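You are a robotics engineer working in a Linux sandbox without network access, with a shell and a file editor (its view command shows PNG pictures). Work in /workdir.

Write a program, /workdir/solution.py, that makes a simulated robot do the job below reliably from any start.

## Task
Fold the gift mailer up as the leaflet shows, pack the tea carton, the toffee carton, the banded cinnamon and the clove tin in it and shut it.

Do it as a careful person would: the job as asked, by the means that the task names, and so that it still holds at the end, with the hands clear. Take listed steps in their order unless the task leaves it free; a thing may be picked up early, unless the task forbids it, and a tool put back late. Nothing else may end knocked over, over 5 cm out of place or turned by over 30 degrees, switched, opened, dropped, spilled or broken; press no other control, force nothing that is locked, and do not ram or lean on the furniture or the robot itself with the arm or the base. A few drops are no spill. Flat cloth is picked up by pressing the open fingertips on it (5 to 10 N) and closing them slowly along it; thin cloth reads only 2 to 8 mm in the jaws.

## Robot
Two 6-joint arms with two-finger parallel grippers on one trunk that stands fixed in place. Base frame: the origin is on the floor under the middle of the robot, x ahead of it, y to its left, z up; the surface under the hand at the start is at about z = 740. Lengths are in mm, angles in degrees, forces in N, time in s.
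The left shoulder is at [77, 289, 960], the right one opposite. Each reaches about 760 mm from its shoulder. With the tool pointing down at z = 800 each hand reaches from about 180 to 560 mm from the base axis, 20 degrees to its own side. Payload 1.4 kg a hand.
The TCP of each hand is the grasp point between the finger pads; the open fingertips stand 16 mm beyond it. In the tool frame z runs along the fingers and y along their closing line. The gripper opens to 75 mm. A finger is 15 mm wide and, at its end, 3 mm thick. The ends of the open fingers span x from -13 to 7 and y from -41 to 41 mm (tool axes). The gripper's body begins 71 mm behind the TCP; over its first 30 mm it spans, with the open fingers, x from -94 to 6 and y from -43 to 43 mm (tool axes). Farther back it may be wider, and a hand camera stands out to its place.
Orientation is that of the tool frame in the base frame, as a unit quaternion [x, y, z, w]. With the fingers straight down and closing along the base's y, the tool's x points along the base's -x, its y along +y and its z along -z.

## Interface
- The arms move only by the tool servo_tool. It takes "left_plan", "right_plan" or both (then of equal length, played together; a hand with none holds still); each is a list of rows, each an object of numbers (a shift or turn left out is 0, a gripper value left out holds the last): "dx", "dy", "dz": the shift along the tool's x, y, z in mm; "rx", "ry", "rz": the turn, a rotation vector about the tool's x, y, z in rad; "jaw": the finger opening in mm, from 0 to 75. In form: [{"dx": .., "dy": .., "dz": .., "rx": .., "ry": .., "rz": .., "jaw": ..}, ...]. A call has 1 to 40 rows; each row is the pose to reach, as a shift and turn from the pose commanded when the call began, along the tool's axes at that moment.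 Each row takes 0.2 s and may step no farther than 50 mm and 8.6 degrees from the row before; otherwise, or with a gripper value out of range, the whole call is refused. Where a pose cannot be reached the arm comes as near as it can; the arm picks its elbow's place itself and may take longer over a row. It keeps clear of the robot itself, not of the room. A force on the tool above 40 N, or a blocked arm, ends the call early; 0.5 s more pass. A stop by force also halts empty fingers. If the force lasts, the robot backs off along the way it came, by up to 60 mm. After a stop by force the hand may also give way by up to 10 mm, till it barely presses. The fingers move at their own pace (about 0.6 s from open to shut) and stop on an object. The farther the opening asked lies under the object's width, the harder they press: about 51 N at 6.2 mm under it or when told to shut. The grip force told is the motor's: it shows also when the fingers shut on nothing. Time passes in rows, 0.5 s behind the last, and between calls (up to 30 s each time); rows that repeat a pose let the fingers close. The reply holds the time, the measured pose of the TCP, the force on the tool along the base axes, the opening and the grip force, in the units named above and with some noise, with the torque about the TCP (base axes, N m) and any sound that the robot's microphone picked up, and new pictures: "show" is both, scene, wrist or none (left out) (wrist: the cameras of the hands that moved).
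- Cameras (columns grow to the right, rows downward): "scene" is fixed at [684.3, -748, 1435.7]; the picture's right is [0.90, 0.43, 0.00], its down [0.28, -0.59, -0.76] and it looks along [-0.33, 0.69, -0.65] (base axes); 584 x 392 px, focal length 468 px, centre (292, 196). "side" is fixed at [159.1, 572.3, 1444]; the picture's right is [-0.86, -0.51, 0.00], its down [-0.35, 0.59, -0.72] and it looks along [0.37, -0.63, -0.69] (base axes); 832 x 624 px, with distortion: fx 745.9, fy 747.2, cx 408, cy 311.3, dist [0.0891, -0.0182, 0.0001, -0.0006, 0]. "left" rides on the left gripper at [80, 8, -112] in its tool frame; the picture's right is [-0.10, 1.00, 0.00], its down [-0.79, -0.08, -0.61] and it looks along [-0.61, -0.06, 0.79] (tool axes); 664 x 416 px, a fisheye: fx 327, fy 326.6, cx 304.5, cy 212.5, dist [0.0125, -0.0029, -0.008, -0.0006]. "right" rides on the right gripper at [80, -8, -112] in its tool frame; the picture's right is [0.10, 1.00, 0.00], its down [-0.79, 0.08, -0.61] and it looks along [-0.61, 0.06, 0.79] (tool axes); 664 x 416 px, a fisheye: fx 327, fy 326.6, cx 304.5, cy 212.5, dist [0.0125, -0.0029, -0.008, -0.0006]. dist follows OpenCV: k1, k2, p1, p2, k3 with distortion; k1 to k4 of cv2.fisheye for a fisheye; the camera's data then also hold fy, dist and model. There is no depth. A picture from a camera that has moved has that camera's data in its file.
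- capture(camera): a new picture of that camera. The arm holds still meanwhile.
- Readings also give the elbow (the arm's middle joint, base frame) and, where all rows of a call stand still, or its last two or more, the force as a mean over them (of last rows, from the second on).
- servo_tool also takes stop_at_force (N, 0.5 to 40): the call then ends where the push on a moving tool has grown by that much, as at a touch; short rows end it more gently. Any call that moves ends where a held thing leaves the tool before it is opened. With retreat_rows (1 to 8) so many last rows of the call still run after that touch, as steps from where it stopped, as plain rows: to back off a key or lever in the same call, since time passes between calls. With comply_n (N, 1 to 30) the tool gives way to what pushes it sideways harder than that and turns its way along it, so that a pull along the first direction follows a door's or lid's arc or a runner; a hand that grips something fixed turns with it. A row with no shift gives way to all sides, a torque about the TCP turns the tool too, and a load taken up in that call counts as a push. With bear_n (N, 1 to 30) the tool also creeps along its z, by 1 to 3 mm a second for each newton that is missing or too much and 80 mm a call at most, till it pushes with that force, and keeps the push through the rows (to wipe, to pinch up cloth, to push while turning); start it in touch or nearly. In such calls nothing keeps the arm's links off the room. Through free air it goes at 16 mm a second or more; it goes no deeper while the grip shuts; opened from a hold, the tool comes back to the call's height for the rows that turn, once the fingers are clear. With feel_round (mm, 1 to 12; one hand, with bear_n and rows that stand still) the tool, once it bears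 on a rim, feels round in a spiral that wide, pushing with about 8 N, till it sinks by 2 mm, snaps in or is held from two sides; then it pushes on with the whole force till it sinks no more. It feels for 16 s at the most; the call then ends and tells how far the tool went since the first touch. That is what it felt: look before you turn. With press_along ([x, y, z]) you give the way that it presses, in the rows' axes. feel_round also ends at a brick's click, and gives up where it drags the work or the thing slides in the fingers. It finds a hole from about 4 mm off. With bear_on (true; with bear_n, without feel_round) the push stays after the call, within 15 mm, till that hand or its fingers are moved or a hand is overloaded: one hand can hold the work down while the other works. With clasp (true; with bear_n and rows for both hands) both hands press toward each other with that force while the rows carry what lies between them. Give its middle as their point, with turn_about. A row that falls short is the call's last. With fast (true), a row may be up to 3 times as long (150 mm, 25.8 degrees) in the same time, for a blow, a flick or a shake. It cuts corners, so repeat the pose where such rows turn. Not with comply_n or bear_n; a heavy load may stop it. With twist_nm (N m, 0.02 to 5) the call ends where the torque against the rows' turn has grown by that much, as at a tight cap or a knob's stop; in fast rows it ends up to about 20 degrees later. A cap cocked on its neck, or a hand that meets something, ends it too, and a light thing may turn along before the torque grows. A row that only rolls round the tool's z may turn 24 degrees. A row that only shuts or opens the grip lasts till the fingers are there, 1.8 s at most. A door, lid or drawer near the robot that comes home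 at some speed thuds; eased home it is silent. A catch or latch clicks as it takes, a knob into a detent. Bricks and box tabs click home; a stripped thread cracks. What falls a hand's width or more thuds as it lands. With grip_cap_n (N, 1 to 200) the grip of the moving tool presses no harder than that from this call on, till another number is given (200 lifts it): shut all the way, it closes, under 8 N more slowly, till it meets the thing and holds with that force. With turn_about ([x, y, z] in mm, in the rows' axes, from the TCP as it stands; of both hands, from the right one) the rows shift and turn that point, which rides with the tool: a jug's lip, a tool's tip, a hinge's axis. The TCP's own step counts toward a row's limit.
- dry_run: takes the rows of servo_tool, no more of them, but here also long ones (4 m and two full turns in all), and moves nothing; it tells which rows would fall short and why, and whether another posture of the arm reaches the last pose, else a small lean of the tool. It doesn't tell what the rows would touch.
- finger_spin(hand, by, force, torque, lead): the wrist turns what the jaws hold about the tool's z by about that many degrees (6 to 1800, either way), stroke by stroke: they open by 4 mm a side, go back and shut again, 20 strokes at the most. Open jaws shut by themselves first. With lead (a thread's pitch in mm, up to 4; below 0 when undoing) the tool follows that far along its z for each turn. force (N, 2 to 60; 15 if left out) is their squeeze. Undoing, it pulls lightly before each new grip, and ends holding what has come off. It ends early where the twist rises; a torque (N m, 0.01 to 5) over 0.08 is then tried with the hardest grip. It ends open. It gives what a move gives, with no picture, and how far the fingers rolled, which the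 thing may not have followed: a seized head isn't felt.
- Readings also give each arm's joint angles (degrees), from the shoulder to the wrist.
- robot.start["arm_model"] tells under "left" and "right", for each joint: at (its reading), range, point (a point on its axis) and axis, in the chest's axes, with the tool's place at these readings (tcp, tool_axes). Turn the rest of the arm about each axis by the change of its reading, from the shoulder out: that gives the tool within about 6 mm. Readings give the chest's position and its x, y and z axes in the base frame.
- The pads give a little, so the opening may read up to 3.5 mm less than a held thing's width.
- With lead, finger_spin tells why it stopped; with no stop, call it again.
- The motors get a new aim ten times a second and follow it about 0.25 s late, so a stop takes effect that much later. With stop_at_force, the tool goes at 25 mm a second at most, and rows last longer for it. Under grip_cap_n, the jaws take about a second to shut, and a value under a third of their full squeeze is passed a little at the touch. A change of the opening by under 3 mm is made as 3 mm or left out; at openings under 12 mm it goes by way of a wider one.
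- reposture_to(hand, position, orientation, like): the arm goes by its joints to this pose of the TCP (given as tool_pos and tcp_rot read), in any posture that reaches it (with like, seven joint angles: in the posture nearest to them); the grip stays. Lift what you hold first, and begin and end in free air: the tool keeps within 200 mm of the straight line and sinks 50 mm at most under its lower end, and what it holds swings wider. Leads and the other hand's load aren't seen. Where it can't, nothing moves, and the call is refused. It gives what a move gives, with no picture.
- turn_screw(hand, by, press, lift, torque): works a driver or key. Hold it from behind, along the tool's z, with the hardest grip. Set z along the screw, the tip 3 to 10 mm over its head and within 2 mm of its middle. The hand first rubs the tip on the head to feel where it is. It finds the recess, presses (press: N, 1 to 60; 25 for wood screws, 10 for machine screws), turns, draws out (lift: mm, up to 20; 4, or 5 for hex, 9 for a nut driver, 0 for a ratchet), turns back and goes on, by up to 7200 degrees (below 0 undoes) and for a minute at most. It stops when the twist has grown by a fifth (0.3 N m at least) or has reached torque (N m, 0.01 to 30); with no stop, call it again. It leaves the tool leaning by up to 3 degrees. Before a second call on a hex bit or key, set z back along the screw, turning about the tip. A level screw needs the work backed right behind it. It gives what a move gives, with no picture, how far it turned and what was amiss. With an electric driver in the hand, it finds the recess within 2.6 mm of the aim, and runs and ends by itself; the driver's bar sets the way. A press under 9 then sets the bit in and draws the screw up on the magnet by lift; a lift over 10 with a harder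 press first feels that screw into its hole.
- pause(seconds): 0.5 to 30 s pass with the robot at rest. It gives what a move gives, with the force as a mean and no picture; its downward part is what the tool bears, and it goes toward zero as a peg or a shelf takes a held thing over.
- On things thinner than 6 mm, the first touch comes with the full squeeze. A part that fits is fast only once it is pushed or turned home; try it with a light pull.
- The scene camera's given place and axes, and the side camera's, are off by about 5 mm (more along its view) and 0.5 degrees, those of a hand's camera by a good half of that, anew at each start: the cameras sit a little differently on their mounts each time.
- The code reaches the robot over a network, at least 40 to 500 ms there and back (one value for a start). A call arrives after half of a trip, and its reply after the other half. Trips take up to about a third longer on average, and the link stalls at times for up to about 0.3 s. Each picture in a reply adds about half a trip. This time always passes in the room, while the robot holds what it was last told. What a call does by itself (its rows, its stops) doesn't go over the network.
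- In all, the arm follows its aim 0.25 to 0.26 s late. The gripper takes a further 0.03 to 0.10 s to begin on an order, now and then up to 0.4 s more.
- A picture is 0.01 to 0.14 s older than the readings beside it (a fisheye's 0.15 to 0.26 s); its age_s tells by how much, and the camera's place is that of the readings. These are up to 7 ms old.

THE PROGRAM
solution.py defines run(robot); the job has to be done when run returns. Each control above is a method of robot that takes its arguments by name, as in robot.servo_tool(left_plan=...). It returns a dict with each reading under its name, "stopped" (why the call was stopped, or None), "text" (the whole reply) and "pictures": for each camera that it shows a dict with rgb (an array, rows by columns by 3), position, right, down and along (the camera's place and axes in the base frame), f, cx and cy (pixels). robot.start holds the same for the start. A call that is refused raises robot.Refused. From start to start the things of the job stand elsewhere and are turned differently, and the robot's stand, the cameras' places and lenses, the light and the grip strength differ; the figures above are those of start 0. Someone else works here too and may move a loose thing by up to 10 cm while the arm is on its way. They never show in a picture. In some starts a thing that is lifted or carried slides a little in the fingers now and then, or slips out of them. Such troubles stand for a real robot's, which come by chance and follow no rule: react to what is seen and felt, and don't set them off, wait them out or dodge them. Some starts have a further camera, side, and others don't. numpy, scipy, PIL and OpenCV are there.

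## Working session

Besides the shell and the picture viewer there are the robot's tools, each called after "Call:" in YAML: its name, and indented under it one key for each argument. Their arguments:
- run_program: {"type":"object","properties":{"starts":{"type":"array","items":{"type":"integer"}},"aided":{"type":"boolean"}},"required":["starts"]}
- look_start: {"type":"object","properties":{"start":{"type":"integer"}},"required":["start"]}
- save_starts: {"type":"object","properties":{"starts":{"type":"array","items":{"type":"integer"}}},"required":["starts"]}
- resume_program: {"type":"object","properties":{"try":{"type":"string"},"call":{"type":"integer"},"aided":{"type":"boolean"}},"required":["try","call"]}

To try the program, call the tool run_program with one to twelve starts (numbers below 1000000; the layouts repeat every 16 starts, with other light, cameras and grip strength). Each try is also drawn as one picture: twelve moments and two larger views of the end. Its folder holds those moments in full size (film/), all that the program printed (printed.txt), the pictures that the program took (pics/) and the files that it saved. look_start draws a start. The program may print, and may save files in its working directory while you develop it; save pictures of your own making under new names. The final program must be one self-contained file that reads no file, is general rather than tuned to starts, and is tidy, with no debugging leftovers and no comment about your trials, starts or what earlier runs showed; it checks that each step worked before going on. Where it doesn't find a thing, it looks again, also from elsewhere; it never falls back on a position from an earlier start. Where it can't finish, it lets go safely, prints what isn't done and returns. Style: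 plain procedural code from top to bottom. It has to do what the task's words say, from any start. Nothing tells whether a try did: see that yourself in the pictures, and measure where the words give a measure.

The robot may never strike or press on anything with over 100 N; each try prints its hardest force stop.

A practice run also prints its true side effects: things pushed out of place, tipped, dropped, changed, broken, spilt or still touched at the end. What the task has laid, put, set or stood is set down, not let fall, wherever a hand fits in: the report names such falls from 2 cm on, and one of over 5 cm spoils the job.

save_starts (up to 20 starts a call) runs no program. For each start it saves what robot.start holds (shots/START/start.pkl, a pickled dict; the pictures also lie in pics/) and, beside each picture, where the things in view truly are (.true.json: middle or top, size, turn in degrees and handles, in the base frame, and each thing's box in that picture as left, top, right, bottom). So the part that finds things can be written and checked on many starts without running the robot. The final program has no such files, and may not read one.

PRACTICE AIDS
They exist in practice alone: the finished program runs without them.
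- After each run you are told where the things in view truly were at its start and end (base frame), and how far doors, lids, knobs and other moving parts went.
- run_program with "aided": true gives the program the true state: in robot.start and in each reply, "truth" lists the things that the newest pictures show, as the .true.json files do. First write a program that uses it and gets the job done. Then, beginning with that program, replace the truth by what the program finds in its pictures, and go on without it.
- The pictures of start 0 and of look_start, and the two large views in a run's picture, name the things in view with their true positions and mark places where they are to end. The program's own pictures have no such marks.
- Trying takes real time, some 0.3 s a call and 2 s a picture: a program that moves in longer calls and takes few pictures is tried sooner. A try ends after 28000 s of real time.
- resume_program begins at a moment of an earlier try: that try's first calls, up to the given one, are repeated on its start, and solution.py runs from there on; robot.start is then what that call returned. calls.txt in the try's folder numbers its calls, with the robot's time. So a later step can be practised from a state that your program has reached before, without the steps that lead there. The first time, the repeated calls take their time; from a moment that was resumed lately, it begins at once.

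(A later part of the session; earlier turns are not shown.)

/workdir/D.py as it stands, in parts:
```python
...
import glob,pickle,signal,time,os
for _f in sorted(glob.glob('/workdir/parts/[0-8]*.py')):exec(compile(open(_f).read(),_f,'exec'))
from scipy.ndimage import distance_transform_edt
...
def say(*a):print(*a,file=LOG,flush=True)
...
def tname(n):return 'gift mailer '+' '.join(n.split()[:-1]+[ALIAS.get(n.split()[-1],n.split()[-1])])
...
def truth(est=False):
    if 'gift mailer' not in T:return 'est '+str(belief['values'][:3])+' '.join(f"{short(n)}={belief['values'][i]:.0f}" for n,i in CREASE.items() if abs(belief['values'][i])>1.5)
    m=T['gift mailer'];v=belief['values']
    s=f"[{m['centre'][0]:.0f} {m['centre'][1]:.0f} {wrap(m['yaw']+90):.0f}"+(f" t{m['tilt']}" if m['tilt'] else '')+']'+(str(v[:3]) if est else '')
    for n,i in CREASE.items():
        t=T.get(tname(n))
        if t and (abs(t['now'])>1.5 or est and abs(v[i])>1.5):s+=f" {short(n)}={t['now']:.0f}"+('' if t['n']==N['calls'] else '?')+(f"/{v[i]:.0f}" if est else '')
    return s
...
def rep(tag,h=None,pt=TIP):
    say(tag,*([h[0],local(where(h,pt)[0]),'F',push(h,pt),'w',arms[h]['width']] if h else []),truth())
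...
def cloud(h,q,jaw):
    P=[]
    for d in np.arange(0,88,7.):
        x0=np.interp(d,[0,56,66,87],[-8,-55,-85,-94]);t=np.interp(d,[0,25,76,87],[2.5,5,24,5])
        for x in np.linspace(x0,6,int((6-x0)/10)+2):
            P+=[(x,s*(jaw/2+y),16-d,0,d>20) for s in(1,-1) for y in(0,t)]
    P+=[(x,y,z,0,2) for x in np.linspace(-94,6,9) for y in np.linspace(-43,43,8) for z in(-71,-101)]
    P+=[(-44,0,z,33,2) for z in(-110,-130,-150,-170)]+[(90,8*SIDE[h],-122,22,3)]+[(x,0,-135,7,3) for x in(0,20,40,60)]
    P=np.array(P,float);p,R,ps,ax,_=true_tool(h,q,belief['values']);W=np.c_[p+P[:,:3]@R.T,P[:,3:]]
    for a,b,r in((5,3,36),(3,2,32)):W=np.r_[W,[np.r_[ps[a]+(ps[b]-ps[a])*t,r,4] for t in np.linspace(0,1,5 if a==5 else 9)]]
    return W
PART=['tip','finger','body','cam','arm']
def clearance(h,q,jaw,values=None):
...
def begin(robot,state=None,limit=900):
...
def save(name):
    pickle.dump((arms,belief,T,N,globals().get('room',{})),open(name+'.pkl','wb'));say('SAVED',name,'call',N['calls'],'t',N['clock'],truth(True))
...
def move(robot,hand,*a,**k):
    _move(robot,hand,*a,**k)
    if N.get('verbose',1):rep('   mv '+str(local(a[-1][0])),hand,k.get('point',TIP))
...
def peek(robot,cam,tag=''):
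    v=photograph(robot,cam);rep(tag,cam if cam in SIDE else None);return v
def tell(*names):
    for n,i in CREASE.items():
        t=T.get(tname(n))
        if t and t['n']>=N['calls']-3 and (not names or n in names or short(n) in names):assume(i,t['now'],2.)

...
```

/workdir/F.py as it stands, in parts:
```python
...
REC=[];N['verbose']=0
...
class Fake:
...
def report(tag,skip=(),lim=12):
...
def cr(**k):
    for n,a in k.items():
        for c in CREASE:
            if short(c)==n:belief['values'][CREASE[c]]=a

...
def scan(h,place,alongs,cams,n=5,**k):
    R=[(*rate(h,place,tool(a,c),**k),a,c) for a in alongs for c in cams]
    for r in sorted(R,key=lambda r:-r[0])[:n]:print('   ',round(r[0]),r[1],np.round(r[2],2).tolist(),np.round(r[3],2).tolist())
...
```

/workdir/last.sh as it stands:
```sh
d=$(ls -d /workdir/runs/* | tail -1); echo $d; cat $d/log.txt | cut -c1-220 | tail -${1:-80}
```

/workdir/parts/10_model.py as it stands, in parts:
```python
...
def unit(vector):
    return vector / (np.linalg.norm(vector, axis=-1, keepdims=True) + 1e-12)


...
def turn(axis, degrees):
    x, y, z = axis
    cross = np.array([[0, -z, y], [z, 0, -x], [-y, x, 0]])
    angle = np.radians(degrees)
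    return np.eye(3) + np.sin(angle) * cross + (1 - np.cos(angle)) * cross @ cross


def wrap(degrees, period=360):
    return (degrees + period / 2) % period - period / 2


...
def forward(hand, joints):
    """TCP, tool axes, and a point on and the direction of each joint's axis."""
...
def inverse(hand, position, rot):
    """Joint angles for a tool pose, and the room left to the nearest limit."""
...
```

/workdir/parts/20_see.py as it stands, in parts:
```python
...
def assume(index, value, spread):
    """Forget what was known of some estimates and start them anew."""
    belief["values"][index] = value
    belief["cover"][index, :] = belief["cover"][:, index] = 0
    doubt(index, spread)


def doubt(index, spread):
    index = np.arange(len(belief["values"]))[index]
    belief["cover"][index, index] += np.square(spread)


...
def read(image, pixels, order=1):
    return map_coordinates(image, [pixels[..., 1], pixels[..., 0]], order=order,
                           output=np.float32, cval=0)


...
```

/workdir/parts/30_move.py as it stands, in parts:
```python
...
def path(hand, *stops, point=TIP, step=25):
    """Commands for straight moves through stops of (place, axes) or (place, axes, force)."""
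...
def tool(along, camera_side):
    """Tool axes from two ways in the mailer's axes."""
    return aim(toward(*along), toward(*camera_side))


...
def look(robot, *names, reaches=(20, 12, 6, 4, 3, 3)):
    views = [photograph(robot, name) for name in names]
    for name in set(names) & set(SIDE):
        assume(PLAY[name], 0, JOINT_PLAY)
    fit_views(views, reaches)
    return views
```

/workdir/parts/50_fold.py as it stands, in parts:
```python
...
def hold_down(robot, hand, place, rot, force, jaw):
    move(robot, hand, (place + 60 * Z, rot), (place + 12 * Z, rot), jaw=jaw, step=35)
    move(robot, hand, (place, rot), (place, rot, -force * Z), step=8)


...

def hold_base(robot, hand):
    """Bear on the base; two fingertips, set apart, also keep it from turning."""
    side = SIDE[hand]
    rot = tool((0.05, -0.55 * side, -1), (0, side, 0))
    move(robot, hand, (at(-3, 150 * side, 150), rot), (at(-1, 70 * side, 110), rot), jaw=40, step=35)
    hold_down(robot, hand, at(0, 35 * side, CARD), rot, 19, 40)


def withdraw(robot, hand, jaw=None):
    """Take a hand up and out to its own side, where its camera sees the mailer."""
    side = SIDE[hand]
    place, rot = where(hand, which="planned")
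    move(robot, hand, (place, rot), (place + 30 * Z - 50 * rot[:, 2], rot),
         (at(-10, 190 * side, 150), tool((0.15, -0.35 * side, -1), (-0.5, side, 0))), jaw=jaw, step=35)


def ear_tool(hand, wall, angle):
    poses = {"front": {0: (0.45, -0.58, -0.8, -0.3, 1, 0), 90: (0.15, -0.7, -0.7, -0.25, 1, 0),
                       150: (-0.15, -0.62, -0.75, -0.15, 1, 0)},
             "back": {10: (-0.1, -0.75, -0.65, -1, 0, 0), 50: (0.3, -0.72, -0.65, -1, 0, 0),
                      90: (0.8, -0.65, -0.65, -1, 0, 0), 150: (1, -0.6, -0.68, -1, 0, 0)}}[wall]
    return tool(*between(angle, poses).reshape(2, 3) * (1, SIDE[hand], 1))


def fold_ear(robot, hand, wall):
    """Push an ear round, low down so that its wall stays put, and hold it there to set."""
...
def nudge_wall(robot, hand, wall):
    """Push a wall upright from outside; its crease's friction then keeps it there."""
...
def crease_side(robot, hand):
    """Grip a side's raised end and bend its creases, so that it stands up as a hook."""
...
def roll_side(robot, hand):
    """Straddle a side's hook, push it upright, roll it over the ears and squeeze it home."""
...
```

```bash
cd /workdir
python3 - <<'E'
s=open('D.py').read()
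s=s.replace('''    for n,i in CREASE.items():
        t=T.get(tname(n))
        if t and (abs''','''    b=T.get(tname('back'))
    for n in('left back ear','right back ear'):
        t=T.get(tname(n))
        if t and t['n']==N['calls'] and not(b and b['n']==N['calls']) and t['centre'][2]>745:
            p=turn(Z,-wrap(m['yaw']+90))@(np.array(t['centre'])-m['centre']);o=(np.sin(np.radians(t['now']))*26);c=np.array([56.5-p[0],p[2]])
            b=T[tname('back')]=dict(n=N['calls'],now=wrap(180-np.degrees(np.arctan2(c[1],c[0])+np.arctan2(o,30.5))))
    for n,i in CREASE.items():
        t=T.get(tname(n))
        if t and (abs''')
open('D.py','w').write(s)
E
cat > solution.py <<'E'
import sys; sys.path.insert(0,'/workdir')
from D import *
def run(robot):
    robot=begin(robot,'046_start4/d',limit=1500);N['verbose']=0
    try:
        for h in('left','right'):
            hold_base(robot,OTHER[h]);rep('hold',OTHER[h])
            for w in('back','front'):
                fold_ear(robot,h,w);assume(CREASE[f'{h} {w} ear'],90,6);doubt(PLACE,(2,2,1));doubt(CREASE[w],5)
                peek(robot,h,'ear rest');tell()
            if h=='right':
                save('e0')
                for w in('back','front'):nudge_wall(robot,h,w);peek(robot,h,'nudged')
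            withdraw(robot,h);withdraw(robot,OTHER[h]);peek(robot,'scene');peek(robot,'left');tell()
            look(robot,'right','left')
        hold_base(robot,'left');look(robot,'right')
        save('e')
        h='right'
        crease_side(robot,h);withdraw(robot,h);peek(robot,h,'creased');tell()
        doubt(PLACE,(3,3,1));look(robot,h,'scene')
        save('f')
    except Trouble as e:say('TROUBLE',e)
E
```

```text
(no output)
```

Call:
resume_program:
  try: "046_start4"
  call: 95
  aided: true

```text
start 4: the program ran to its end; ended at 410 s after 64 calls; force stops 0; side effects: gift is still touched; picture: runs/047_start4/film.png
truly, at the start (base frame, mm): gift mailer middle [456.0, -7.0, 741.0], turned -88.0 degrees; tea carton middle [565.0, 373.0, 750.0], turned 68.0 degrees; gift mailer inside top [460.0, -7.0, 743.0], turned -88.0 degrees; toffee carton middle [311.0, 275.0, 749.0], turned 109.0 degrees; banded cinnamon middle [339.0, -291.0, 749.0], turned 128.0 degrees; clove tin middle [448.0, -308.0, 749.0], turned 89.0 degrees; gift mailer left front ear middle [364.0, 114.0, 741.0], turned to -0.0 degrees (shut 90.0, open 0.0); gift mailer left inner wall middle [447.0, 197.0, 741.0], turned to 0.0 degrees (shut 90.0, open 0.0); gift mailer left wall top middle [449.0, 163.0, 741.0], turned to 0.0 degrees (shut 90.0, open 0.0); gift mailer right front ear middle [375.0, -135.0, 741.0], turned to -0.0 degrees (shut 90.0, open 0.0); gift mailer left outer wall middle [450.0, 128.0, 741.0], turned to -0.0 degrees (shut 90.0, open 0.0); gift mailer front wall middle [368.0, -11.0, 741.0], turned to 0.0 degrees (shut 90.0, open 0.0); gift mailer right outer wall middle [462.0, -142.0, 741.0], turned to -0.0 degrees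 (shut 90.0, open 0.0); gift mailer right wall top middle [463.0, -176.0, 741.0], turned to 0.0 degrees (shut 90.0, open 0.0); gift mailer right inner wall middle [465.0, -211.0, 741.0], turned to 0.0 degrees (shut 90.0, open 0.0); gift mailer left back ear middle [537.0, 122.0, 741.0], turned to 0.0 degrees (shut 90.0, open 0.0)
truly, at the end (base frame, mm): gift mailer middle [396.0, -1.0, 741.0], turned -84.0 degrees; tea carton middle [565.0, 373.0, 750.0], turned 68.0 degrees; gift mailer inside top [400.0, 0.0, 743.0], turned -84.0 degrees; toffee carton middle [311.0, 275.0, 749.0], turned 109.0 degrees; banded cinnamon middle [339.0, -291.0, 749.0], turned 128.0 degrees; clove tin middle [448.0, -308.0, 749.0], turned 89.0 degrees; gift mailer left front ear middle [353.0, 94.0, 772.0], turned to 91.4 degrees (shut 90.0, open 0.0); gift mailer front wall middle [339.0, -7.0, 773.0], turned to 88.3 degrees (shut 90.0, open 0.0); gift mailer left back ear middle [423.0, 104.0, 777.0], turned to 87.7 degrees (shut 90.0, open 0.0); gift mailer back wall middle [459.0, 6.0, 772.0], turned to 76.9 degrees (shut 90.0, open 0.0); gift mailer left outer wall middle [381.0, 133.0, 742.0], turned to 0.4 degrees (shut 90.0, open 0.0); gift mailer right inner wall middle [415.0, -173.0, 804.0], turned to 46.1 degrees (shut 90.0, open 0.0); gift mailer left wall top middle [377.0, 168.0, 742.0], turned to -1.0 degrees (shut 90.0, open 0.0); gift mailer right lid wing middle [491.0, -106.0, 857.0], turned to 0.5 degrees (shut 90.0, open 0.0); gift mailer lid middle [479.0, 8.0, 856.0], turned to 0.1 degrees (shut 90.0, open 0.0); gift mailer right front ear middle [375.0, -103.0, 772.0], turned to 92.4 degrees (shut 90.0, open 0.0)
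truly, parts that move: gift mailer left front ear turns from 90 (shut) to 0 (open) degrees: -0 at the start, -30.9 to 153.5 on the way, 91.4 at the end; gift mailer left inner wall turns from 90 (shut) to 0 (open) degrees: 0 at the start, 0 to 53.4 on the way, 13.4 at the end; gift mailer left wall top turns from 90 (shut) to 0 (open) degrees: 0 at the start, -5.5 to 1.1 on the way, -1 at the end; gift mailer right front ear turns from 90 (shut) to 0 (open) degrees: -0 at the start, -30.9 to 155.2 on the way, 92.4 at the end; gift mailer left outer wall turns from 90 (shut) to 0 (open) degrees: -0 at the start, -1 to 2.2 on the way, 0.4 at the end; gift mailer front wall turns from 90 (shut) to 0 (open) degrees: 0 at the start, 0 to 147.8 on the way, 88.3 at the end; gift mailer right outer wall turns from 90 (shut) to 0 (open) degrees: -0 at the start, -0.1 to 61.3 on the way, 27.7 at the end; gift mailer right wall top turns from 90 (shut) to 0 (open) degrees: 0 at the start, -0.3 to 11.9 on the way, 1.3 at the end
```

```bash
cd /workdir; ./last.sh 60 | cut -c1-230
```

```text
/workdir/runs/047_start4
hold r [ -2.8 -37.1   4.6] F [  0.5   0.9 -21. ] w 39.8 [393 -2 4] front=86 back=80 lfe=-14? lbe=-15? li=13? rfe=-14 rbe=-15 ri=23
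ear max l [37.9 66.5 29. ] F [ 1.5 -0.8 -1. ] w 0.0 [393 -2 4] front=86 back=74 lfe=-14 lbe=148 li=13? rfe=-14 rbe=-15 ri=23?
ear rest l [ 13.  178.2  84. ] F [ 0.6 -0.7 -0.6] w 0.0 [393 -2 4] front=86 back=74 lfe=-14 lbe=88 li=13 rfe=-14 rbe=-15 ri=23?
ear max l [-42.2  69.7  24.7] F [-0.7 -0.8 -0.1] w 0.0 [393 -1 4] front=82 back=74 lfe=154 lbe=88 li=13? rfe=-14 rbe=-15 ri=23?
ear rest l [-34.1 178.4  85.3] F [ 0.  -0.2  0.2] w 0.0 [393 -1 4] front=81 back=74 lfe=92 lbe=88? li=13 rfe=-14 rbe=-15 ri=23?
 [393 -1 4] front=81? back=74 lfe=92 lbe=88 li=13 rfe=-14 rbe=-15? ri=23
 l [-12.8 189.6 148.2] F [0.3 0.1 0.4] w 0.0 [393 -1 4] front=81? back=74 lfe=92 lbe=88 li=13 rfe=-14 rbe=-15? ri=23
  fit ['19ri', '20le'] 695 0.4 [393 -1 4][394.4  -2.1   4.2] front=81?/81 back=74/75 lfe=92/92 lbe=88/88 li=13/13 rfe=-14/-14 rbe=-15?/-14 ri=23/23
hold l [-5.7 37.   6.6] F [  1.   -1.4 -23.2] w 39.9 [393 -1 4] front=81 back=74 lfe=92 lbe=88 li=13? rfe=-14? rbe=-15? ri=23
ear max r [ 43.1 -69.4  29.7] F [ 1.6  1.  -1.1] w 0.0 [393 -2 4] front=81 back=72 lfe=92 lbe=88 li=13? rfe=-14 rbe=149 ri=23?
ear rest r [  20.4 -177.4   91.7] F [0.1 0.1 0.3] w 0.0 [393 -2 4] front=81 back=72 lfe=92 lbe=88 li=13? rfe=-14? rbe=88 ri=23
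ear max r [-44.5 -71.   26.8] F [-0.8  0.9 -0.5] w 0.0 [393 -2 4] front=78 back=72 lfe=92 lbe=88 li=13? rfe=155 rbe=88 ri=23?
ear rest r [ -35.2 -175.4   88.4] F [-0.2 -0.8  2. ] w 0.0 [393 -2 4] front=78 back=72 lfe=92 lbe=88 li=13? rfe=92 rbe=88? ri=23
SAVED e0 call 131 t 347.1 [393 -2 4][394.4  -2.1   4.2] front=78/78 back=72/72 lfe=92/92 lbe=88/88 li=13?/13 rfe=92/92 rbe=88?/88 ri=23/23
nudged r [  86.3 -160.6  103.1] F [-0.1 -0.4  0.6] w 0.0 [396 0 6] front=78 back=77 lfe=91 lbe=88 li=13? rfe=92? rbe=88 ri=23
nudged r [ -86.  -162.5  112.8] F [ 0.4  0.5 -0.6] w 0.0 [396 0 7] front=88 back=77 lfe=91 lbe=88 li=13? rfe=92 rbe=88 ri=23?
 [396 0 6] front=88? back=77 lfe=91 lbe=88 li=13 rfe=92 rbe=88 ri=23
 l [-11.2 191.4 149.9] F [0.2 0.3 0.6] w 40.0 [396 0 6] front=88? back=77 lfe=91 lbe=88 li=13 rfe=92 rbe=88 ri=23
  fit ['21ri', '22le'] 642 0.47 [396 0 6][396.9  -0.8   6.3] front=88?/88 back=77/78 lfe=91/92 lbe=88/88 li=13/14 rfe=92/92 rbe=88/89 ri=23/24
  fit ['23ri'] 264 0.45 [396 0 6][397.2  -0.8   6.3] front=88/88 back=77/78 lfe=91/92 lbe=88/88 li=13?/14 rfe=92/92 rbe=88?/89 ri=23?/24
SAVED e call 147 t 380.8 [396 0 6][397.2  -0.8   6.3] front=88/88 back=77/78 lfe=91/92 lbe=88/88 li=13?/14 rfe=92/92 rbe=88?/89 ri=23?/24
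at r [  -1.5 -189.9   30. ] F [ 0.7  0.2 -0.7] w 75.0 [396 0 6] front=88 back=77 lfe=91 lbe=88 li=13? rfe=92 rbe=88 ri=23
gripped r [  -0.8 -189.2   31.1] F [ 0.2 -0.2 -0.1] w 2.2 [396 -1 6] front=88 back=77 lfe=91 lbe=88 li=13? rfe=92 rbe=88 ro=4 rt=9 ri=44
bent r [  -0.3 -163.3   34.8] F [ 0.2  0.3 -0.6] w 2.2 [396 -1 6] front=88 back=77 lfe=91 lbe=88 li=13? rfe=92 rbe=88 ro=4 rt=12 ri=96
lifted r [  -0.4 -126.7   90.4] F [-1.   0.8  1.3] w 2.2 [396 -1 6] front=88 back=77 lfe=91 lbe=88 li=13? rfe=92 rbe=88 ro=61 rt=3 ri=48
creased r [ -11.8 -190.6  148.9] F [-0.1  0.   0.9] w 40.3 [396 -1 6] front=88 back=77 lfe=91 lbe=88 li=13? rfe=92? rbe=88? ro=28? ri=46
  fit ['24ri', '25sc'] 608 0.44 [396 -1 6][397.8  -0.9   6.3] front=88/88 back=77/77 lfe=91/91 lbe=88/88 li=13?/14 rfe=92/92 rbe=88?/88 ro=28?/28 ri=46/46
SAVED f call 159 t 409.5 [396 -1 6][397.8  -0.9   6.3] front=88/88 back=77/77 lfe=91/91 lbe=88/88 li=13?/14 rfe=92/92 rbe=88?/88 ro=28?/28 ri=46/46
```

```bash
cd /workdir; ls runs/047_start4/film runs/047_start4/pics | head -60; cat show.py; cat runs/047_start4/calls.txt | sed -n 95,150p | cut -c1-150
```

```text
runs/047_start4/film:
00_15s.png
01_39s.png
02_66s.png
03_89s.png
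04_110s.png
05_139s.png
06_181s.png
07_227s.png
08_280s.png
09_327s.png
10_373s.png
11_410s.png

runs/047_start4/pics:
121_left.json
121_left.png
129_left.json
129_left.png
132_left.json
132_left.png
137_left.json
137_left.png
139_left.json
139_left.png
142_scene.json
142_scene.png
143_left.json
143_left.png
144_right.json
144_right.png
145_left.json
145_left.png
153_right.json
153_right.png
155_right.json
155_right.png
160_right.json
160_right.png
163_right.json
163_right.png
166_right.json
166_right.png
170_right.json
170_right.png
173_scene.json
173_scene.png
174_left.json
174_left.png
175_right.json
175_right.png
176_left.json
176_left.png
180_right.json
180_right.png
191_right.json
191_right.png
192_right.json
192_right.png
193_scene.json
import sys,glob,cv2,numpy as np
# usage: show.py RUN(or -1) cols name...   names: pics ids or film ids (f03)
d=sorted(glob.glob('/workdir/runs/*'))[int(sys.argv[1])] if sys.argv[1][0]=='-' else glob.glob(f'/workdir/runs/{sys.argv[1]}*')[0]
cols=int(sys.argv[2]);fs=[]
allp=sorted(glob.glob(d+'/pics/*.png'))
for n in sys.argv[3:]:
    if n[0]=='f':fs+=sorted(glob.glob(d+f'/film/{n[1:]}*.png'))
    elif n[0]=='L':fs+=allp[-int(n[1:]):]
    elif n[0]=='D':fs+=sorted(glob.glob(d+f'/{n[1:]}*.jpg'))
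    else:fs+=sorted(glob.glob(d+f'/pics/{n}*.png'))
W=min(664,1992//cols);H=W*416//664;ims=[]
for f in fs:
    im=cv2.imread(f);k=min(W/im.shape[1],H/im.shape[0]);im=cv2.resize(im,None,fx=k,fy=k,interpolation=cv2.INTER_AREA);im=(255*(im/255.)**.8).astype(np.uint8)
    c=np.zeros((H,W,3),np.uint8);c[:im.shape[0],:im.shape[1]]=im[:H,:W];cv2.putText(c,f.split('/')[-1][:-4],(3,14),0,.5,(0,255,255),1);ims.append(c)
while len(ims)%cols:ims.append(ims[0]*0)
cv2.imwrite('/tmp/g.png',np.vstack([np.hstack(ims[i:i+cols]) for i in range(0,len(ims),cols)]))
95 227.1 s capture
96 229.7 s servo_tool
97 231.2 s servo_tool
98 234.0 s servo_tool
99 238.4 s servo_tool
100 244.8 s servo_tool
101 255.5 s pause
102 255.6 s capture
103 258.2 s servo_tool
104 258.3 s capture
105 263.6 s servo_tool
106 269.8 s servo_tool
107 280.4 s pause
108 280.4 s capture
109 283.5 s servo_tool
110 283.5 s capture
111 286.3 s servo_tool
112 290.5 s servo_tool
113 290.6 s capture
114 290.7 s capture
115 290.8 s capture
116 290.9 s capture
117 293.7 s servo_tool
118 295.3 s servo_tool
119 298.1 s servo_tool
120 302.3 s servo_tool
121 308.9 s servo_tool
122 319.4 s pause
123 319.5 s capture
124 322.1 s servo_tool
125 322.2 s capture
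126 327.4 s servo_tool
127 333.6 s servo_tool
128 344.2 s pause
129 344.2 s capture
130 347.1 s servo_tool
131 347.1 s capture
132 351.8 s servo_tool
133 356.2 s servo_tool
134 356.2 s capture
135 361.8 s servo_tool
136 366.3 s servo_tool
137 366.3 s capture
138 369.1 s servo_tool
139 373.3 s servo_tool
140 373.4 s capture
141 373.5 s capture
142 373.6 s capture
143 373.7 s capture
144 376.5 s servo_tool
145 378.1 s servo_tool
146 380.8 s servo_tool
147 380.9 s capture
148 384.6 s servo_tool
149 386.8 s servo_tool
150 391.5 s servo_tool
```

View /workdir/runs/047_start4/film.png

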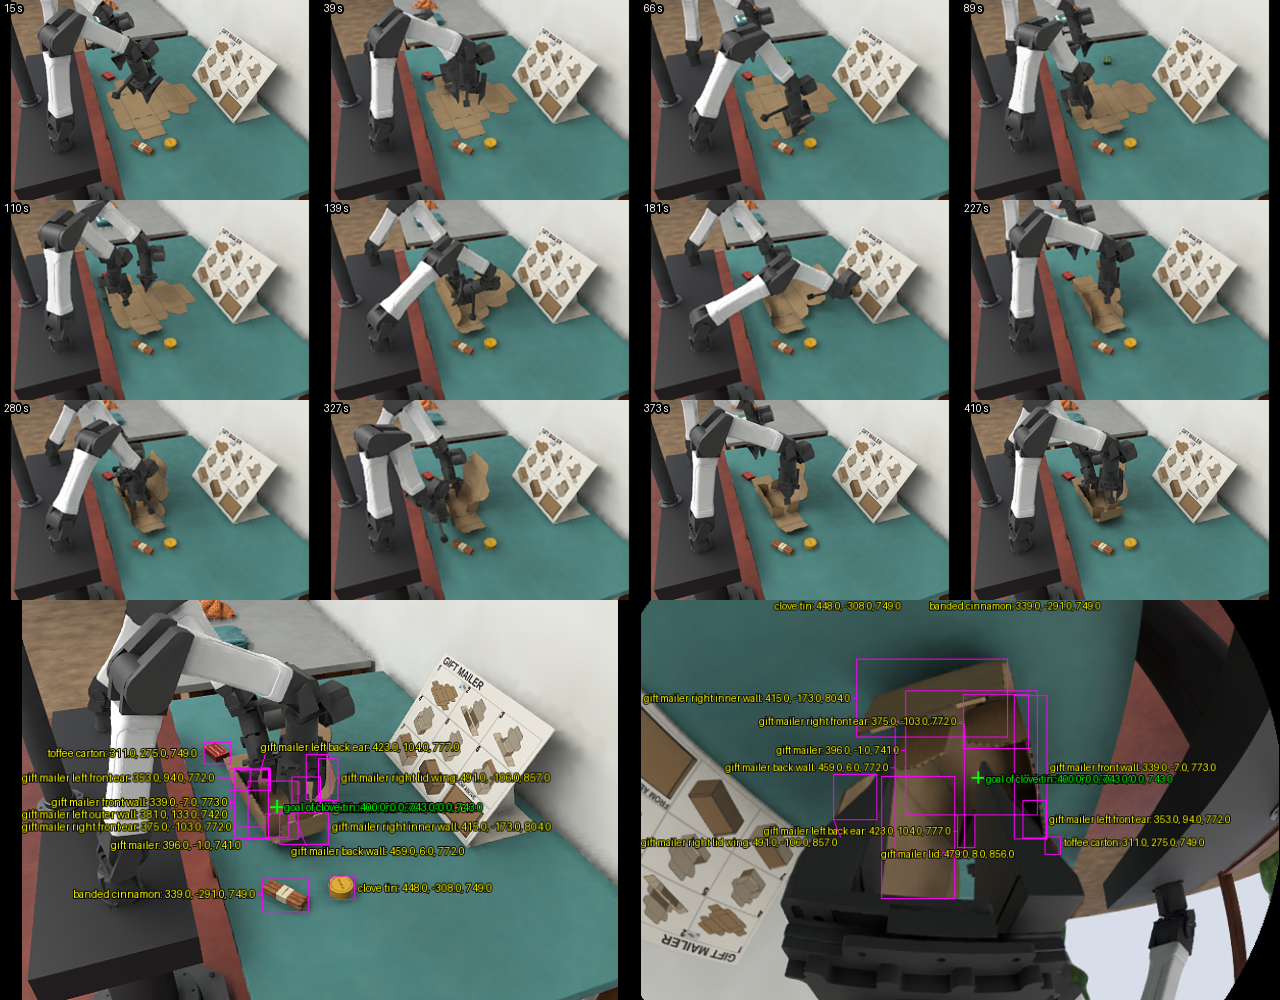

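```bash
cd /workdir; python3 - <<'E'
import cv2,numpy as np
d='runs/047_start4/'
ims=[]
for f in ['film/07_227s.png','film/08_280s.png','film/09_327s.png','film/11_410s.png']:
    im=cv2.imread(d+f);print(im.shape);h,w=im.shape[:2]
    c=im[int(h*.05):int(h*.75),int(w*.25):int(w*.75)];c=cv2.resize(c,(730,686),interpolation=cv2.INTER_CUBIC);ims.append((255*(c/255.)**.6).astype(np.uint8))
cv2.imwrite('/tmp/g.png',np.vstack([np.hstack(ims[:2]),np.hstack(ims[2:])]))
E
```

```text
(400, 640, 3)
(400, 640, 3)
(400, 640, 3)
(400, 640, 3)
```

View /tmp/g.png

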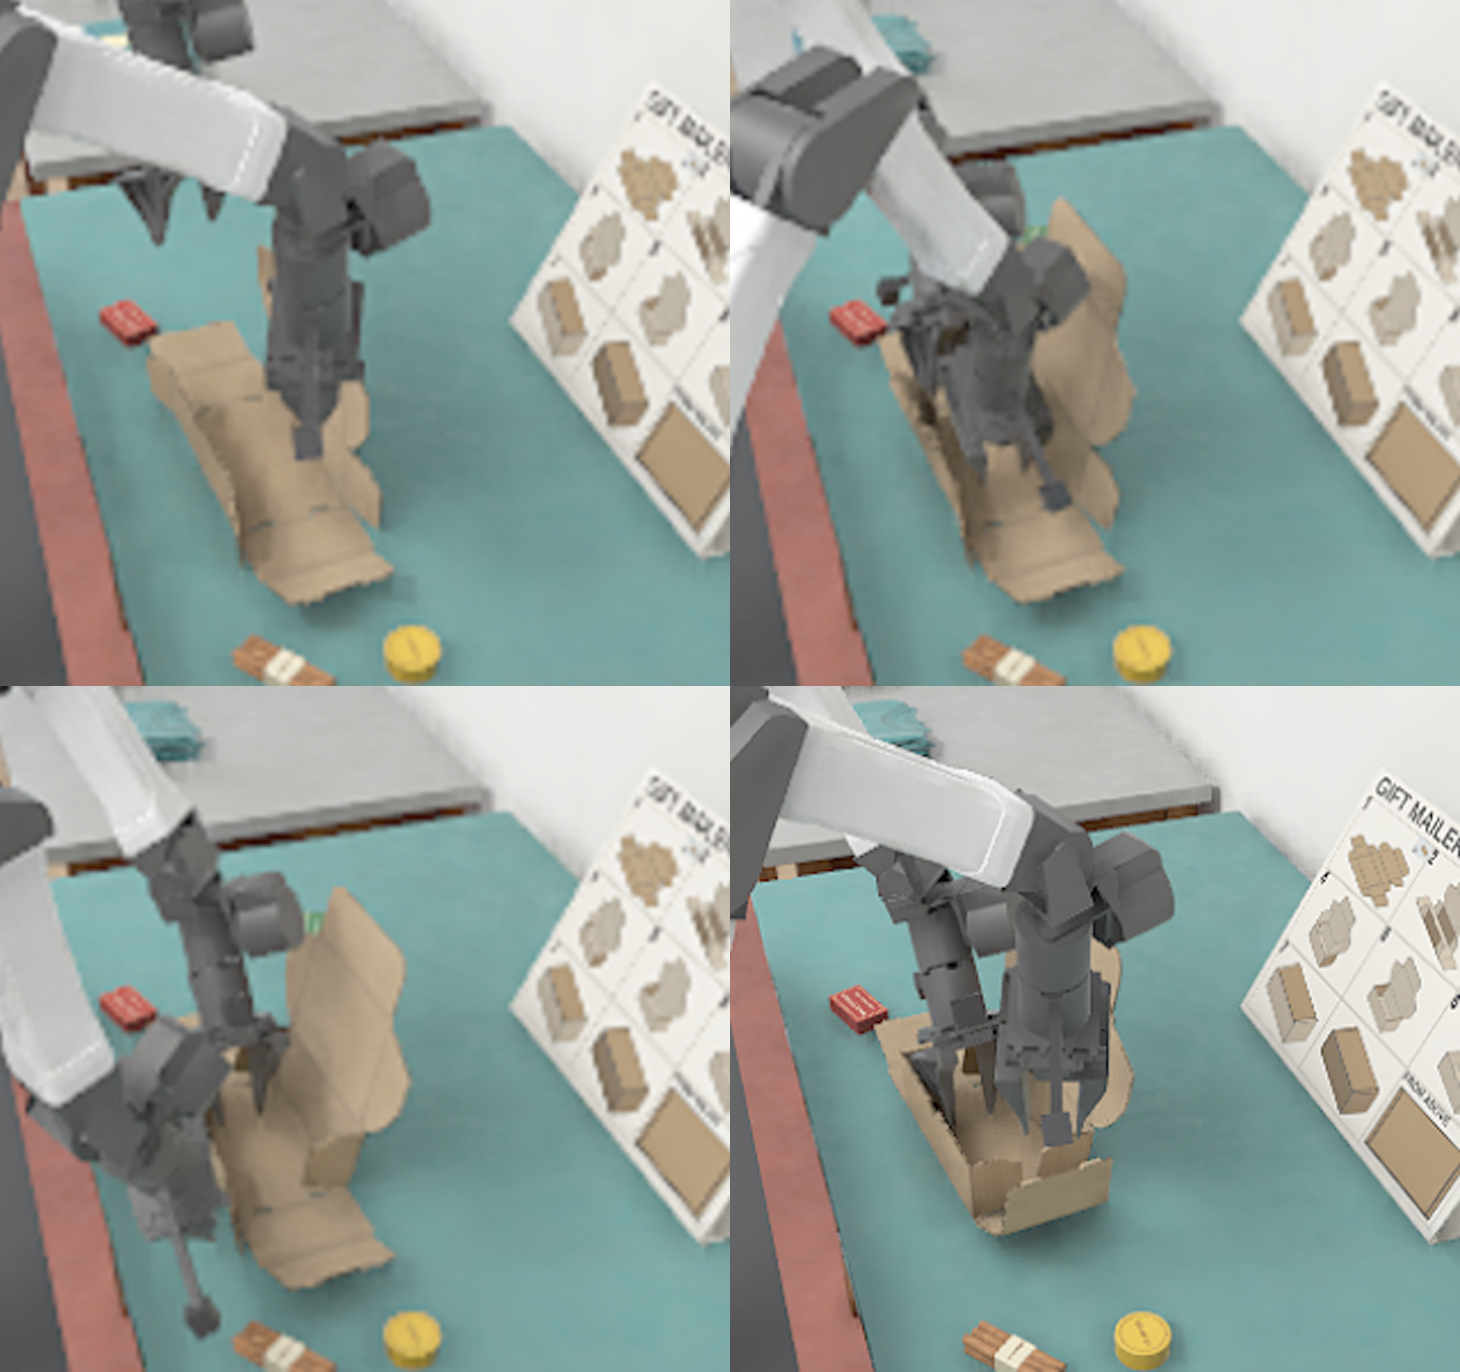

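```bash
cd /workdir
python3 - <<'E'
s=open('D.py').read()
s=s.replace("""    return W
PART=['tip','finger','body','cam','arm']""","""    f=unit(np.cross(ax[3],ps[4]-ps[3]))*SIDE[h]*-1*(1 if h=='right' else -1)
    f=f*np.sign(f@forward(h,np.r_[q[:4],90,0])[1][:,0])*-1
    for t in(45,65,85):
        for a in range(0,360,45):W=np.r_[W,[np.r_[ps[4]+f*t+26*(np.cos(a/57.3)*ax[3]+np.sin(a/57.3)*np.cross(f,ax[3])),5,5]]]
    return W
PART=['tip','finger','body','cam','arm','motor']""")
s=s.replace("+[(x,0,-135,7,3) for x in(0,20,40,60)]","+[(x,0,-135,7,3) for x in(0,20,40,60)]+[(x,y,-106,4,2) for x in(-60,-44,-28) for y in(-47,47)]")
open('D.py','w').write(s)
E
cat > /tmp/t9.py <<'E'
import sys;sys.path.insert(0,'/workdir')
from F import *
r=Fake(394,0,4,front=88,back=88,lfe=90,rfe=90,lbe=90,rbe=90,li=13,ri=23)
q=inverse('left',np.array([300,280,950.]),TOOL_DOWN)[0];W=cloud('left',q,0);print(W[W[:,4]==5][:,:3].mean(0),W[W[:,4]==4][:,:3][:3])
q=inverse('right',np.array([300,-280,950.]),TOOL_DOWN)[0];W=cloud('right',q,0);print(W[W[:,4]==5][:,:3].mean(0),W[W[:,4]==4][:,:3][:3])
hold_base(r,'left');report('hold')
for u,v in((0,35),(5,50),(-5,50)):
  print(u,v)
  scan('left',at(u,v,CARD),[(a,-b,-1) for a in(.1,.2,.3,.4,.5,.6) for b in(0,.2,.4,.6,.8)],[(0,1,0),(-.3,1,0),(-1,1,0),(-1,0,0)],skip=('base',),other=False,n=4)
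E
sed -i 's/c=\[(d-(25 if n==.plate. else 0),p,n) for d,p,n in clearance(h,q,jaw,values) if short(n) not in skip\]/c=[(d-(25 if n=="plate" else 0),p,n) for d,p,n in clearance(h,q,jaw,values) if short(n) not in skip and not(n=="table" and p=="finger" and d>5)]/' F.py; python3 /tmp/t9.py
```

```text
[ 408.8  275.4 1116.3] [[ 344.   280.  1080.3]
 [ 344.   280.  1107.8]
 [ 344.   280.  1135.3]]
[ 408.8 -275.4 1116.3] [[ 344.  -280.  1080.3]
 [ 344.  -280.  1107.8]
 [ 344.  -280.  1135.3]]
hold l n=35 room 21(J4) apart 226 | front finger 12@26 | lid motor 9@31 | tuck motor -4@31
0 35
    15 front:body [0.2, 0.0, -1.0] [0, 1, 0]
    14 lid:finger [0.5, 0.0, -1.0] [-1, 0, 0]
    12 front:body [0.2, -0.2, -1.0] [0, 1, 0]
    11 front:body [0.3, 0.0, -1.0] [0, 1, 0]
5 50
    13 front:body [0.2, -0.2, -1.0] [0, 1, 0]
    12 lfe:body [0.6, 0.0, -1.0] [-1, 0, 0]
    12 tuck:motor [0.2, 0.0, -1.0] [0, 1, 0]
    9 front:body [0.3, 0.0, -1.0] [-0.3, 1.0, 0.0]
-5 50
    15 front:body [0.2, 0.0, -1.0] [0, 1, 0]
    12 front:body [0.2, -0.2, -1.0] [0, 1, 0]
    12 front:finger [0.5, 0.0, -1.0] [-1, 0, 0]
    11 front:finger [0.3, 0.0, -1.0] [0, 1, 0]
```

```bash
cd /workdir; python3 - <<'E'
s=open('parts/50_fold.py').read()
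a=s.index('def hold_base');b=s.index('def withdraw')
s=s[:a]+'''def hold_side(robot, hand):
    """Bear on a side that lies flat; two fingertips, set apart, also keep it from turning."""
    side = SIDE[hand]
    hold_down(robot, hand, at(0, 150 * side, CARD), tool((0, -0.5 * side, -1), (0, side, 0)), 18, 60)


def hold_base(robot, hand):
    """Bear on the base, leaning so that the wrist clears the lid."""
    side = SIDE[hand]
    rot = tool((0.27, -0.25 * side, -1), (0, side, 0))
    move(robot, hand, (at(-40, 150 * side, 150), rot), (at(-25, 65 * side, 100), rot), jaw=0, step=35)
    move(robot, hand, (at(-3, 48 * side, 15), rot), (at(0, 45 * side, CARD), rot),
         (at(0, 45 * side, CARD), rot, -17 * Z), step=14)


'''+s[b:]
s=s.replace('''         (at(-10, 190 * side, 150), tool((0.15, -0.35 * side, -1), (-0.5, side, 0)))''','''         (at(-25, 190 * side, 150), tool((0.2, -0.35 * side, -1), (-0.5, side, 0)))''')
s=s.replace("(place + 30 * Z - 50 * rot[:, 2], rot),","(place + 10 * Z - 80 * rot[:, 2], rot),")
open('parts/50_fold.py','w').write(s)
E
cat > /tmp/t4.py <<'E'
import sys;sys.path.insert(0,'/workdir')
from F import *
for x,yaw in ((380,-3),(400,4)):
  r=Fake(x,0,yaw,front=88,back=88,lfe=-18,rfe=-18,lbe=-18,rbe=-18,li=13,ri=23)
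  withdraw(r,'left');withdraw(r,'right');REC.clear()
  for h in SIDE:
    hold_side(r,OTHER[h]);report('hold')
    for w in('back','front'):
      fold_ear(r,h,w);report('ear '+w,skip=(h[0]+'fe',h[0]+'be'));cr(**{h[0]+w[0]+'e':92})
    if h=='right':
      for w in('back','front'):nudge_wall(r,h,w);report('nudge '+w)
    withdraw(r,'left');withdraw(r,'right');report('wd')
  hold_base(r,'left');report('hold')
  crease_side(r,'right');report('crease',skip=('ri','rt'));cr(ro=28,ri=46);withdraw(r,'right');report('wd');roll_side(r,'right');report('roll',skip=('ri','rt','ro'))
  cr(ro=90,rt=90,ri=90);withdraw(r,'left');report('wd')
E
python3 /tmp/t4.py
```

```text
hold r n=18 room 50(J4) apart 221 | rw finger 6@10
ear back l n=56 room 9(J4) apart 179
ear front l n=60 room 10(J3) apart 153 | lid body 10@48 | tuck motor 8@49 | lw motor 8@49
wd l n=10 room 25(J4) apart 268
wd r n=17 room 46(J6) apart 237 | rw finger 6@0
hold l n=18 room 45(J6) apart 227 | lw finger 6@10
ear back r n=56 room 13(J3) apart 179
ear front r n=60 room 7(J3) apart 153 | lid body 10@48 | tuck motor -3@49 | rw motor 11@49 | plate arm 45@24
nudge back r n=37 room 27(J4) apart 197 | back finger -1@23 | lid finger 7@23 | rbe finger 0@23 | rw finger -1@22
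nudge front r n=41 room 13(J3) apart 166 | front finger 0@27 | rfe finger 2@27
wd l n=17 room 38(J6) apart 256 | lw finger 6@0
wd r n=10 room 14(J3) apart 240
hold l n=24 room 46(J4) apart 105 | front body 8@16
crease r n=71 room 25(J3) apart -7
wd r n=17 room 41(J3) apart 103
roll r n=53 room 21(J3) apart 1 | rfe finger -1@47 | rbe finger 1@52
wd l n=16 room 45(J4) apart -3 | front body 8@0
hold r n=18 room 42(J6) apart 221 | rw finger 6@10
ear back l n=56 room 16(J3) apart 177
ear front l n=60 room 10(J3) apart 153 | lid body 10@48 | tuck motor -3@49 | lw motor 11@49
wd l n=10 room 33(J4) apart 268
wd r n=17 room 36(J6) apart 236 | rw finger 6@0
hold l n=18 room 50(J4) apart 227 | lw finger 6@12
ear back r n=56 room 4(J4) apart 179
ear front r n=60 room 15(J3) apart 153 | lid body 10@48 | rw motor 6@49
nudge back r n=37 room 6(J4) apart 197 | back finger -1@23 | lid finger 7@23 | rbe finger 0@23 | rw finger -1@22
nudge front r n=41 room 13(J4) apart 166 | front finger 0@27 | rfe finger 2@27
wd l n=17 room 46(J6) apart 257 | lw finger 6@0
wd r n=10 room 22(J3) apart 236
hold l n=24 room 48(J4) apart 98 | front body 8@16
crease r n=71 room 40(J3) apart -3
wd r n=17 room 43(J4) apart 98
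roll r n=53 room 24(J5) apart 15 | rfe finger -1@47 | rbe finger 1@52
wd l n=16 room 47(J4) apart -1 | front body 8@0
```

```bash
cd /workdir; python3 - <<'E'
s=open('parts/50_fold.py').read()
s=s.replace("hold_down(robot, hand, at(0, 150 * side, CARD), tool((0, -0.5 * side, -1), (0, side, 0)), 18, 60)","hold_down(robot, hand, at(-4, 153 * side, CARD), tool((0, -0.5 * side, -1), (0, side, 0)), 18, 45)")
s=s.replace("150: (-0.15, -0.62, -0.75, -0.15, 1, 0)}","150: (0.05, -0.65, -0.72, -0.15, 1, 0)}")
open('parts/50_fold.py','w').write(s)
E
sed -i "s/hold_base(r,'left')/hold_side(r,'left')/; s/report('ear '+w,skip=(h\[0\]+'fe',h\[0\]+'be'))/report('ear '+w,skip=(h[0]+w[0]+'e',))/" /tmp/t4.py; python3 /tmp/t4.py
cat > solution.py <<'E'
import sys; sys.path.insert(0,'/workdir')
from D import *
def run(robot):
    robot=begin(robot,'046_start4/d',limit=1500);N['verbose']=0
    try:
        peek(robot,'right')
        for h in('left','right'):
            hold_side(robot,OTHER[h]);rep('hold',OTHER[h])
            for w in('back','front'):
                fold_ear(robot,h,w);assume(CREASE[f'{h} {w} ear'],90,6);doubt(PLACE,(2,2,1));doubt(CREASE[w],5)
                peek(robot,h,'ear rest');tell()
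            if h=='right':
                save('e0')
                for w in('back','front'):nudge_wall(robot,h,w);peek(robot,h,'nudged')
            withdraw(robot,h)
            if h=='left':withdraw(robot,OTHER[h])
            peek(robot,h);tell()
            look(robot,h)
        save('e')
        h='right'
        crease_side(robot,h);withdraw(robot,h);peek(robot,h,'creased');tell()
        doubt(PLACE,(3,3,1));look(robot,h,'scene')
        save('f')
    except Trouble as e:say('TROUBLE',e)
E
sed -i 's/^    peek(robot,hand,.ear max.)$//' parts/50_fold.py
```

```text
hold r n=18 room 50(J4) apart 224
ear back l n=56 room 9(J4) apart 182
ear front l n=59 room 10(J3) apart 162 | front finger 5@49
wd l n=10 room 32(J6) apart 270
wd r n=17 room 45(J6) apart 239
hold l n=18 room 44(J6) apart 233
ear back r n=56 room 13(J3) apart 182
ear front r n=59 room 7(J3) apart 162 | front finger 5@49 | plate arm 45@24
nudge back r n=38 room 27(J4) apart 201 | back finger -1@24 | lid finger 7@24 | rbe finger 0@24 | rw finger -1@23
nudge front r n=41 room 13(J3) apart 169 | front finger 0@27 | rfe finger 2@27
wd l n=17 room 38(J6) apart 261
wd r n=10 room 14(J3) apart 244
hold l n=18 room 44(J6) apart 239
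crease r n=71 room 25(J3) apart 133
wd r n=17 room 41(J3) apart 248
roll r n=53 room 21(J3) apart 158 | rfe finger -1@47 | rbe finger 1@52
wd l n=17 room 38(J6) apart 150
hold r n=18 room 42(J6) apart 224
ear back l n=56 room 16(J3) apart 182
ear front l n=59 room 10(J3) apart 162 | front finger 5@49
wd l n=10 room 41(J3) apart 270
wd r n=17 room 36(J6) apart 240
hold l n=18 room 50(J4) apart 232
ear back r n=56 room 4(J4) apart 182
ear front r n=59 room 15(J3) apart 162 | front finger 5@49
nudge back r n=38 room 6(J4) apart 201 | back finger -1@24 | lid finger 7@24 | rbe finger 0@24 | rw finger -1@23
nudge front r n=41 room 13(J4) apart 169 | front finger 0@27 | rfe finger 2@27
wd l n=17 room 46(J6) apart 262
wd r n=10 room 22(J3) apart 239
hold l n=18 room 50(J4) apart 234
crease r n=71 room 40(J3) apart 143
wd r n=17 room 43(J4) apart 248
roll r n=53 room 24(J5) apart 159 | rfe finger -1@47 | rbe finger 1@52
wd l n=17 room 46(J6) apart 154
```

Call:
resume_program:
  try: "046_start4"
  call: 95
  aided: true

```text
start 4: the program ran to its end; ended at 393 s after 50 calls; force stops 0; side effects: gift left side is still touched; picture: runs/048_start4/film.png
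truly, at the start (base frame, mm): gift mailer middle [456.0, -7.0, 741.0], turned -88.0 degrees; tea carton middle [565.0, 373.0, 750.0], turned 68.0 degrees; gift mailer inside top [460.0, -7.0, 743.0], turned -88.0 degrees; toffee carton middle [311.0, 275.0, 749.0], turned 109.0 degrees; banded cinnamon middle [339.0, -291.0, 749.0], turned 128.0 degrees; clove tin middle [448.0, -308.0, 749.0], turned 89.0 degrees; gift mailer left front ear middle [364.0, 114.0, 741.0], turned to -0.0 degrees (shut 90.0, open 0.0); gift mailer left inner wall middle [447.0, 197.0, 741.0], turned to 0.0 degrees (shut 90.0, open 0.0); gift mailer left wall top middle [449.0, 163.0, 741.0], turned to 0.0 degrees (shut 90.0, open 0.0); gift mailer right front ear middle [375.0, -135.0, 741.0], turned to -0.0 degrees (shut 90.0, open 0.0); gift mailer left outer wall middle [450.0, 128.0, 741.0], turned to -0.0 degrees (shut 90.0, open 0.0); gift mailer front wall middle [368.0, -11.0, 741.0], turned to 0.0 degrees (shut 90.0, open 0.0); gift mailer right outer wall middle [462.0, -142.0, 741.0], turned to -0.0 degrees (shut 90.0, open 0.0); gift mailer right wall top middle [463.0, -176.0, 741.0], turned to 0.0 degrees (shut 90.0, open 0.0); gift mailer right inner wall middle [465.0, -211.0, 741.0], turned to 0.0 degrees (shut 90.0, open 0.0); gift mailer left back ear middle [537.0, 122.0, 741.0], turned to 0.0 degrees (shut 90.0, open 0.0)
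truly, at the end (base frame, mm): gift mailer middle [395.0, -3.0, 741.0], turned -85.0 degrees; tea carton middle [565.0, 373.0, 750.0], turned 68.0 degrees; gift mailer inside top [399.0, -3.0, 743.0], turned -85.0 degrees; toffee carton middle [311.0, 275.0, 749.0], turned 109.0 degrees; banded cinnamon middle [339.0, -291.0, 749.0], turned 128.0 degrees; clove tin middle [448.0, -308.0, 749.0], turned 89.0 degrees; gift mailer left wall top middle [381.0, 166.0, 741.0], turned to 1.4 degrees (shut 90.0, open 0.0); gift mailer left outer wall middle [384.0, 132.0, 741.0], turned to -0.1 degrees (shut 90.0, open 0.0); gift mailer left inner wall middle [378.0, 199.0, 749.0], turned to 13.3 degrees (shut 90.0, open 0.0); gift mailer left front ear middle [355.0, 93.0, 772.0], turned to 92.6 degrees (shut 90.0, open 0.0); gift mailer left back ear middle [426.0, 101.0, 777.0], turned to 86.9 degrees (shut 90.0, open 0.0); gift mailer right inner wall middle [411.0, -185.0, 790.0], turned to 48.3 degrees (shut 90.0, open 0.0); gift mailer left lid wing middle [472.0, 119.0, 856.0], turned to 0.3 degrees (shut 90.0, open 0.0); gift mailer right wall top middle [409.0, -169.0, 760.0], turned to 1.3 degrees (shut 90.0, open 0.0); gift mailer right lid wing middle [492.0, -110.0, 856.0], turned to -0.1 degrees (shut 90.0, open 0.0); gift mailer right front ear middle [371.0, -103.0, 772.0], turned to 94.6 degrees (shut 90.0, open 0.0)
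truly, parts that move: gift mailer left front ear turns from 90 (shut) to 0 (open) degrees: -0 at the start, -14.5 to 155.5 on the way, 92.6 at the end; gift mailer left inner wall turns from 90 (shut) to 0 (open) degrees: 0 at the start, 0 to 13.3 on the way, 13.3 at the end; gift mailer left wall top turns from 90 (shut) to 0 (open) degrees: 0 at the start, -1.3 to 1.4 on the way, 1.4 at the end; gift mailer right front ear turns from 90 (shut) to 0 (open) degrees: -0 at the start, -14.5 to 158.6 on the way, 94.6 at the end; gift mailer left outer wall turns from 90 (shut) to 0 (open) degrees: -0 at the start, -0.1 to 7.1 on the way, -0.1 at the end; gift mailer front wall turns from 90 (shut) to 0 (open) degrees: 0 at the start, 0 to 80.8 on the way, 78.7 at the end; gift mailer right outer wall turns from 90 (shut) to 0 (open) degrees: -0 at the start, -1.3 to 34.7 on the way, 16.3 at the end; gift mailer right wall top turns from 90 (shut) to 0 (open) degrees: 0 at the start, 0 to 11.8 on the way, 1.3 at the end
```

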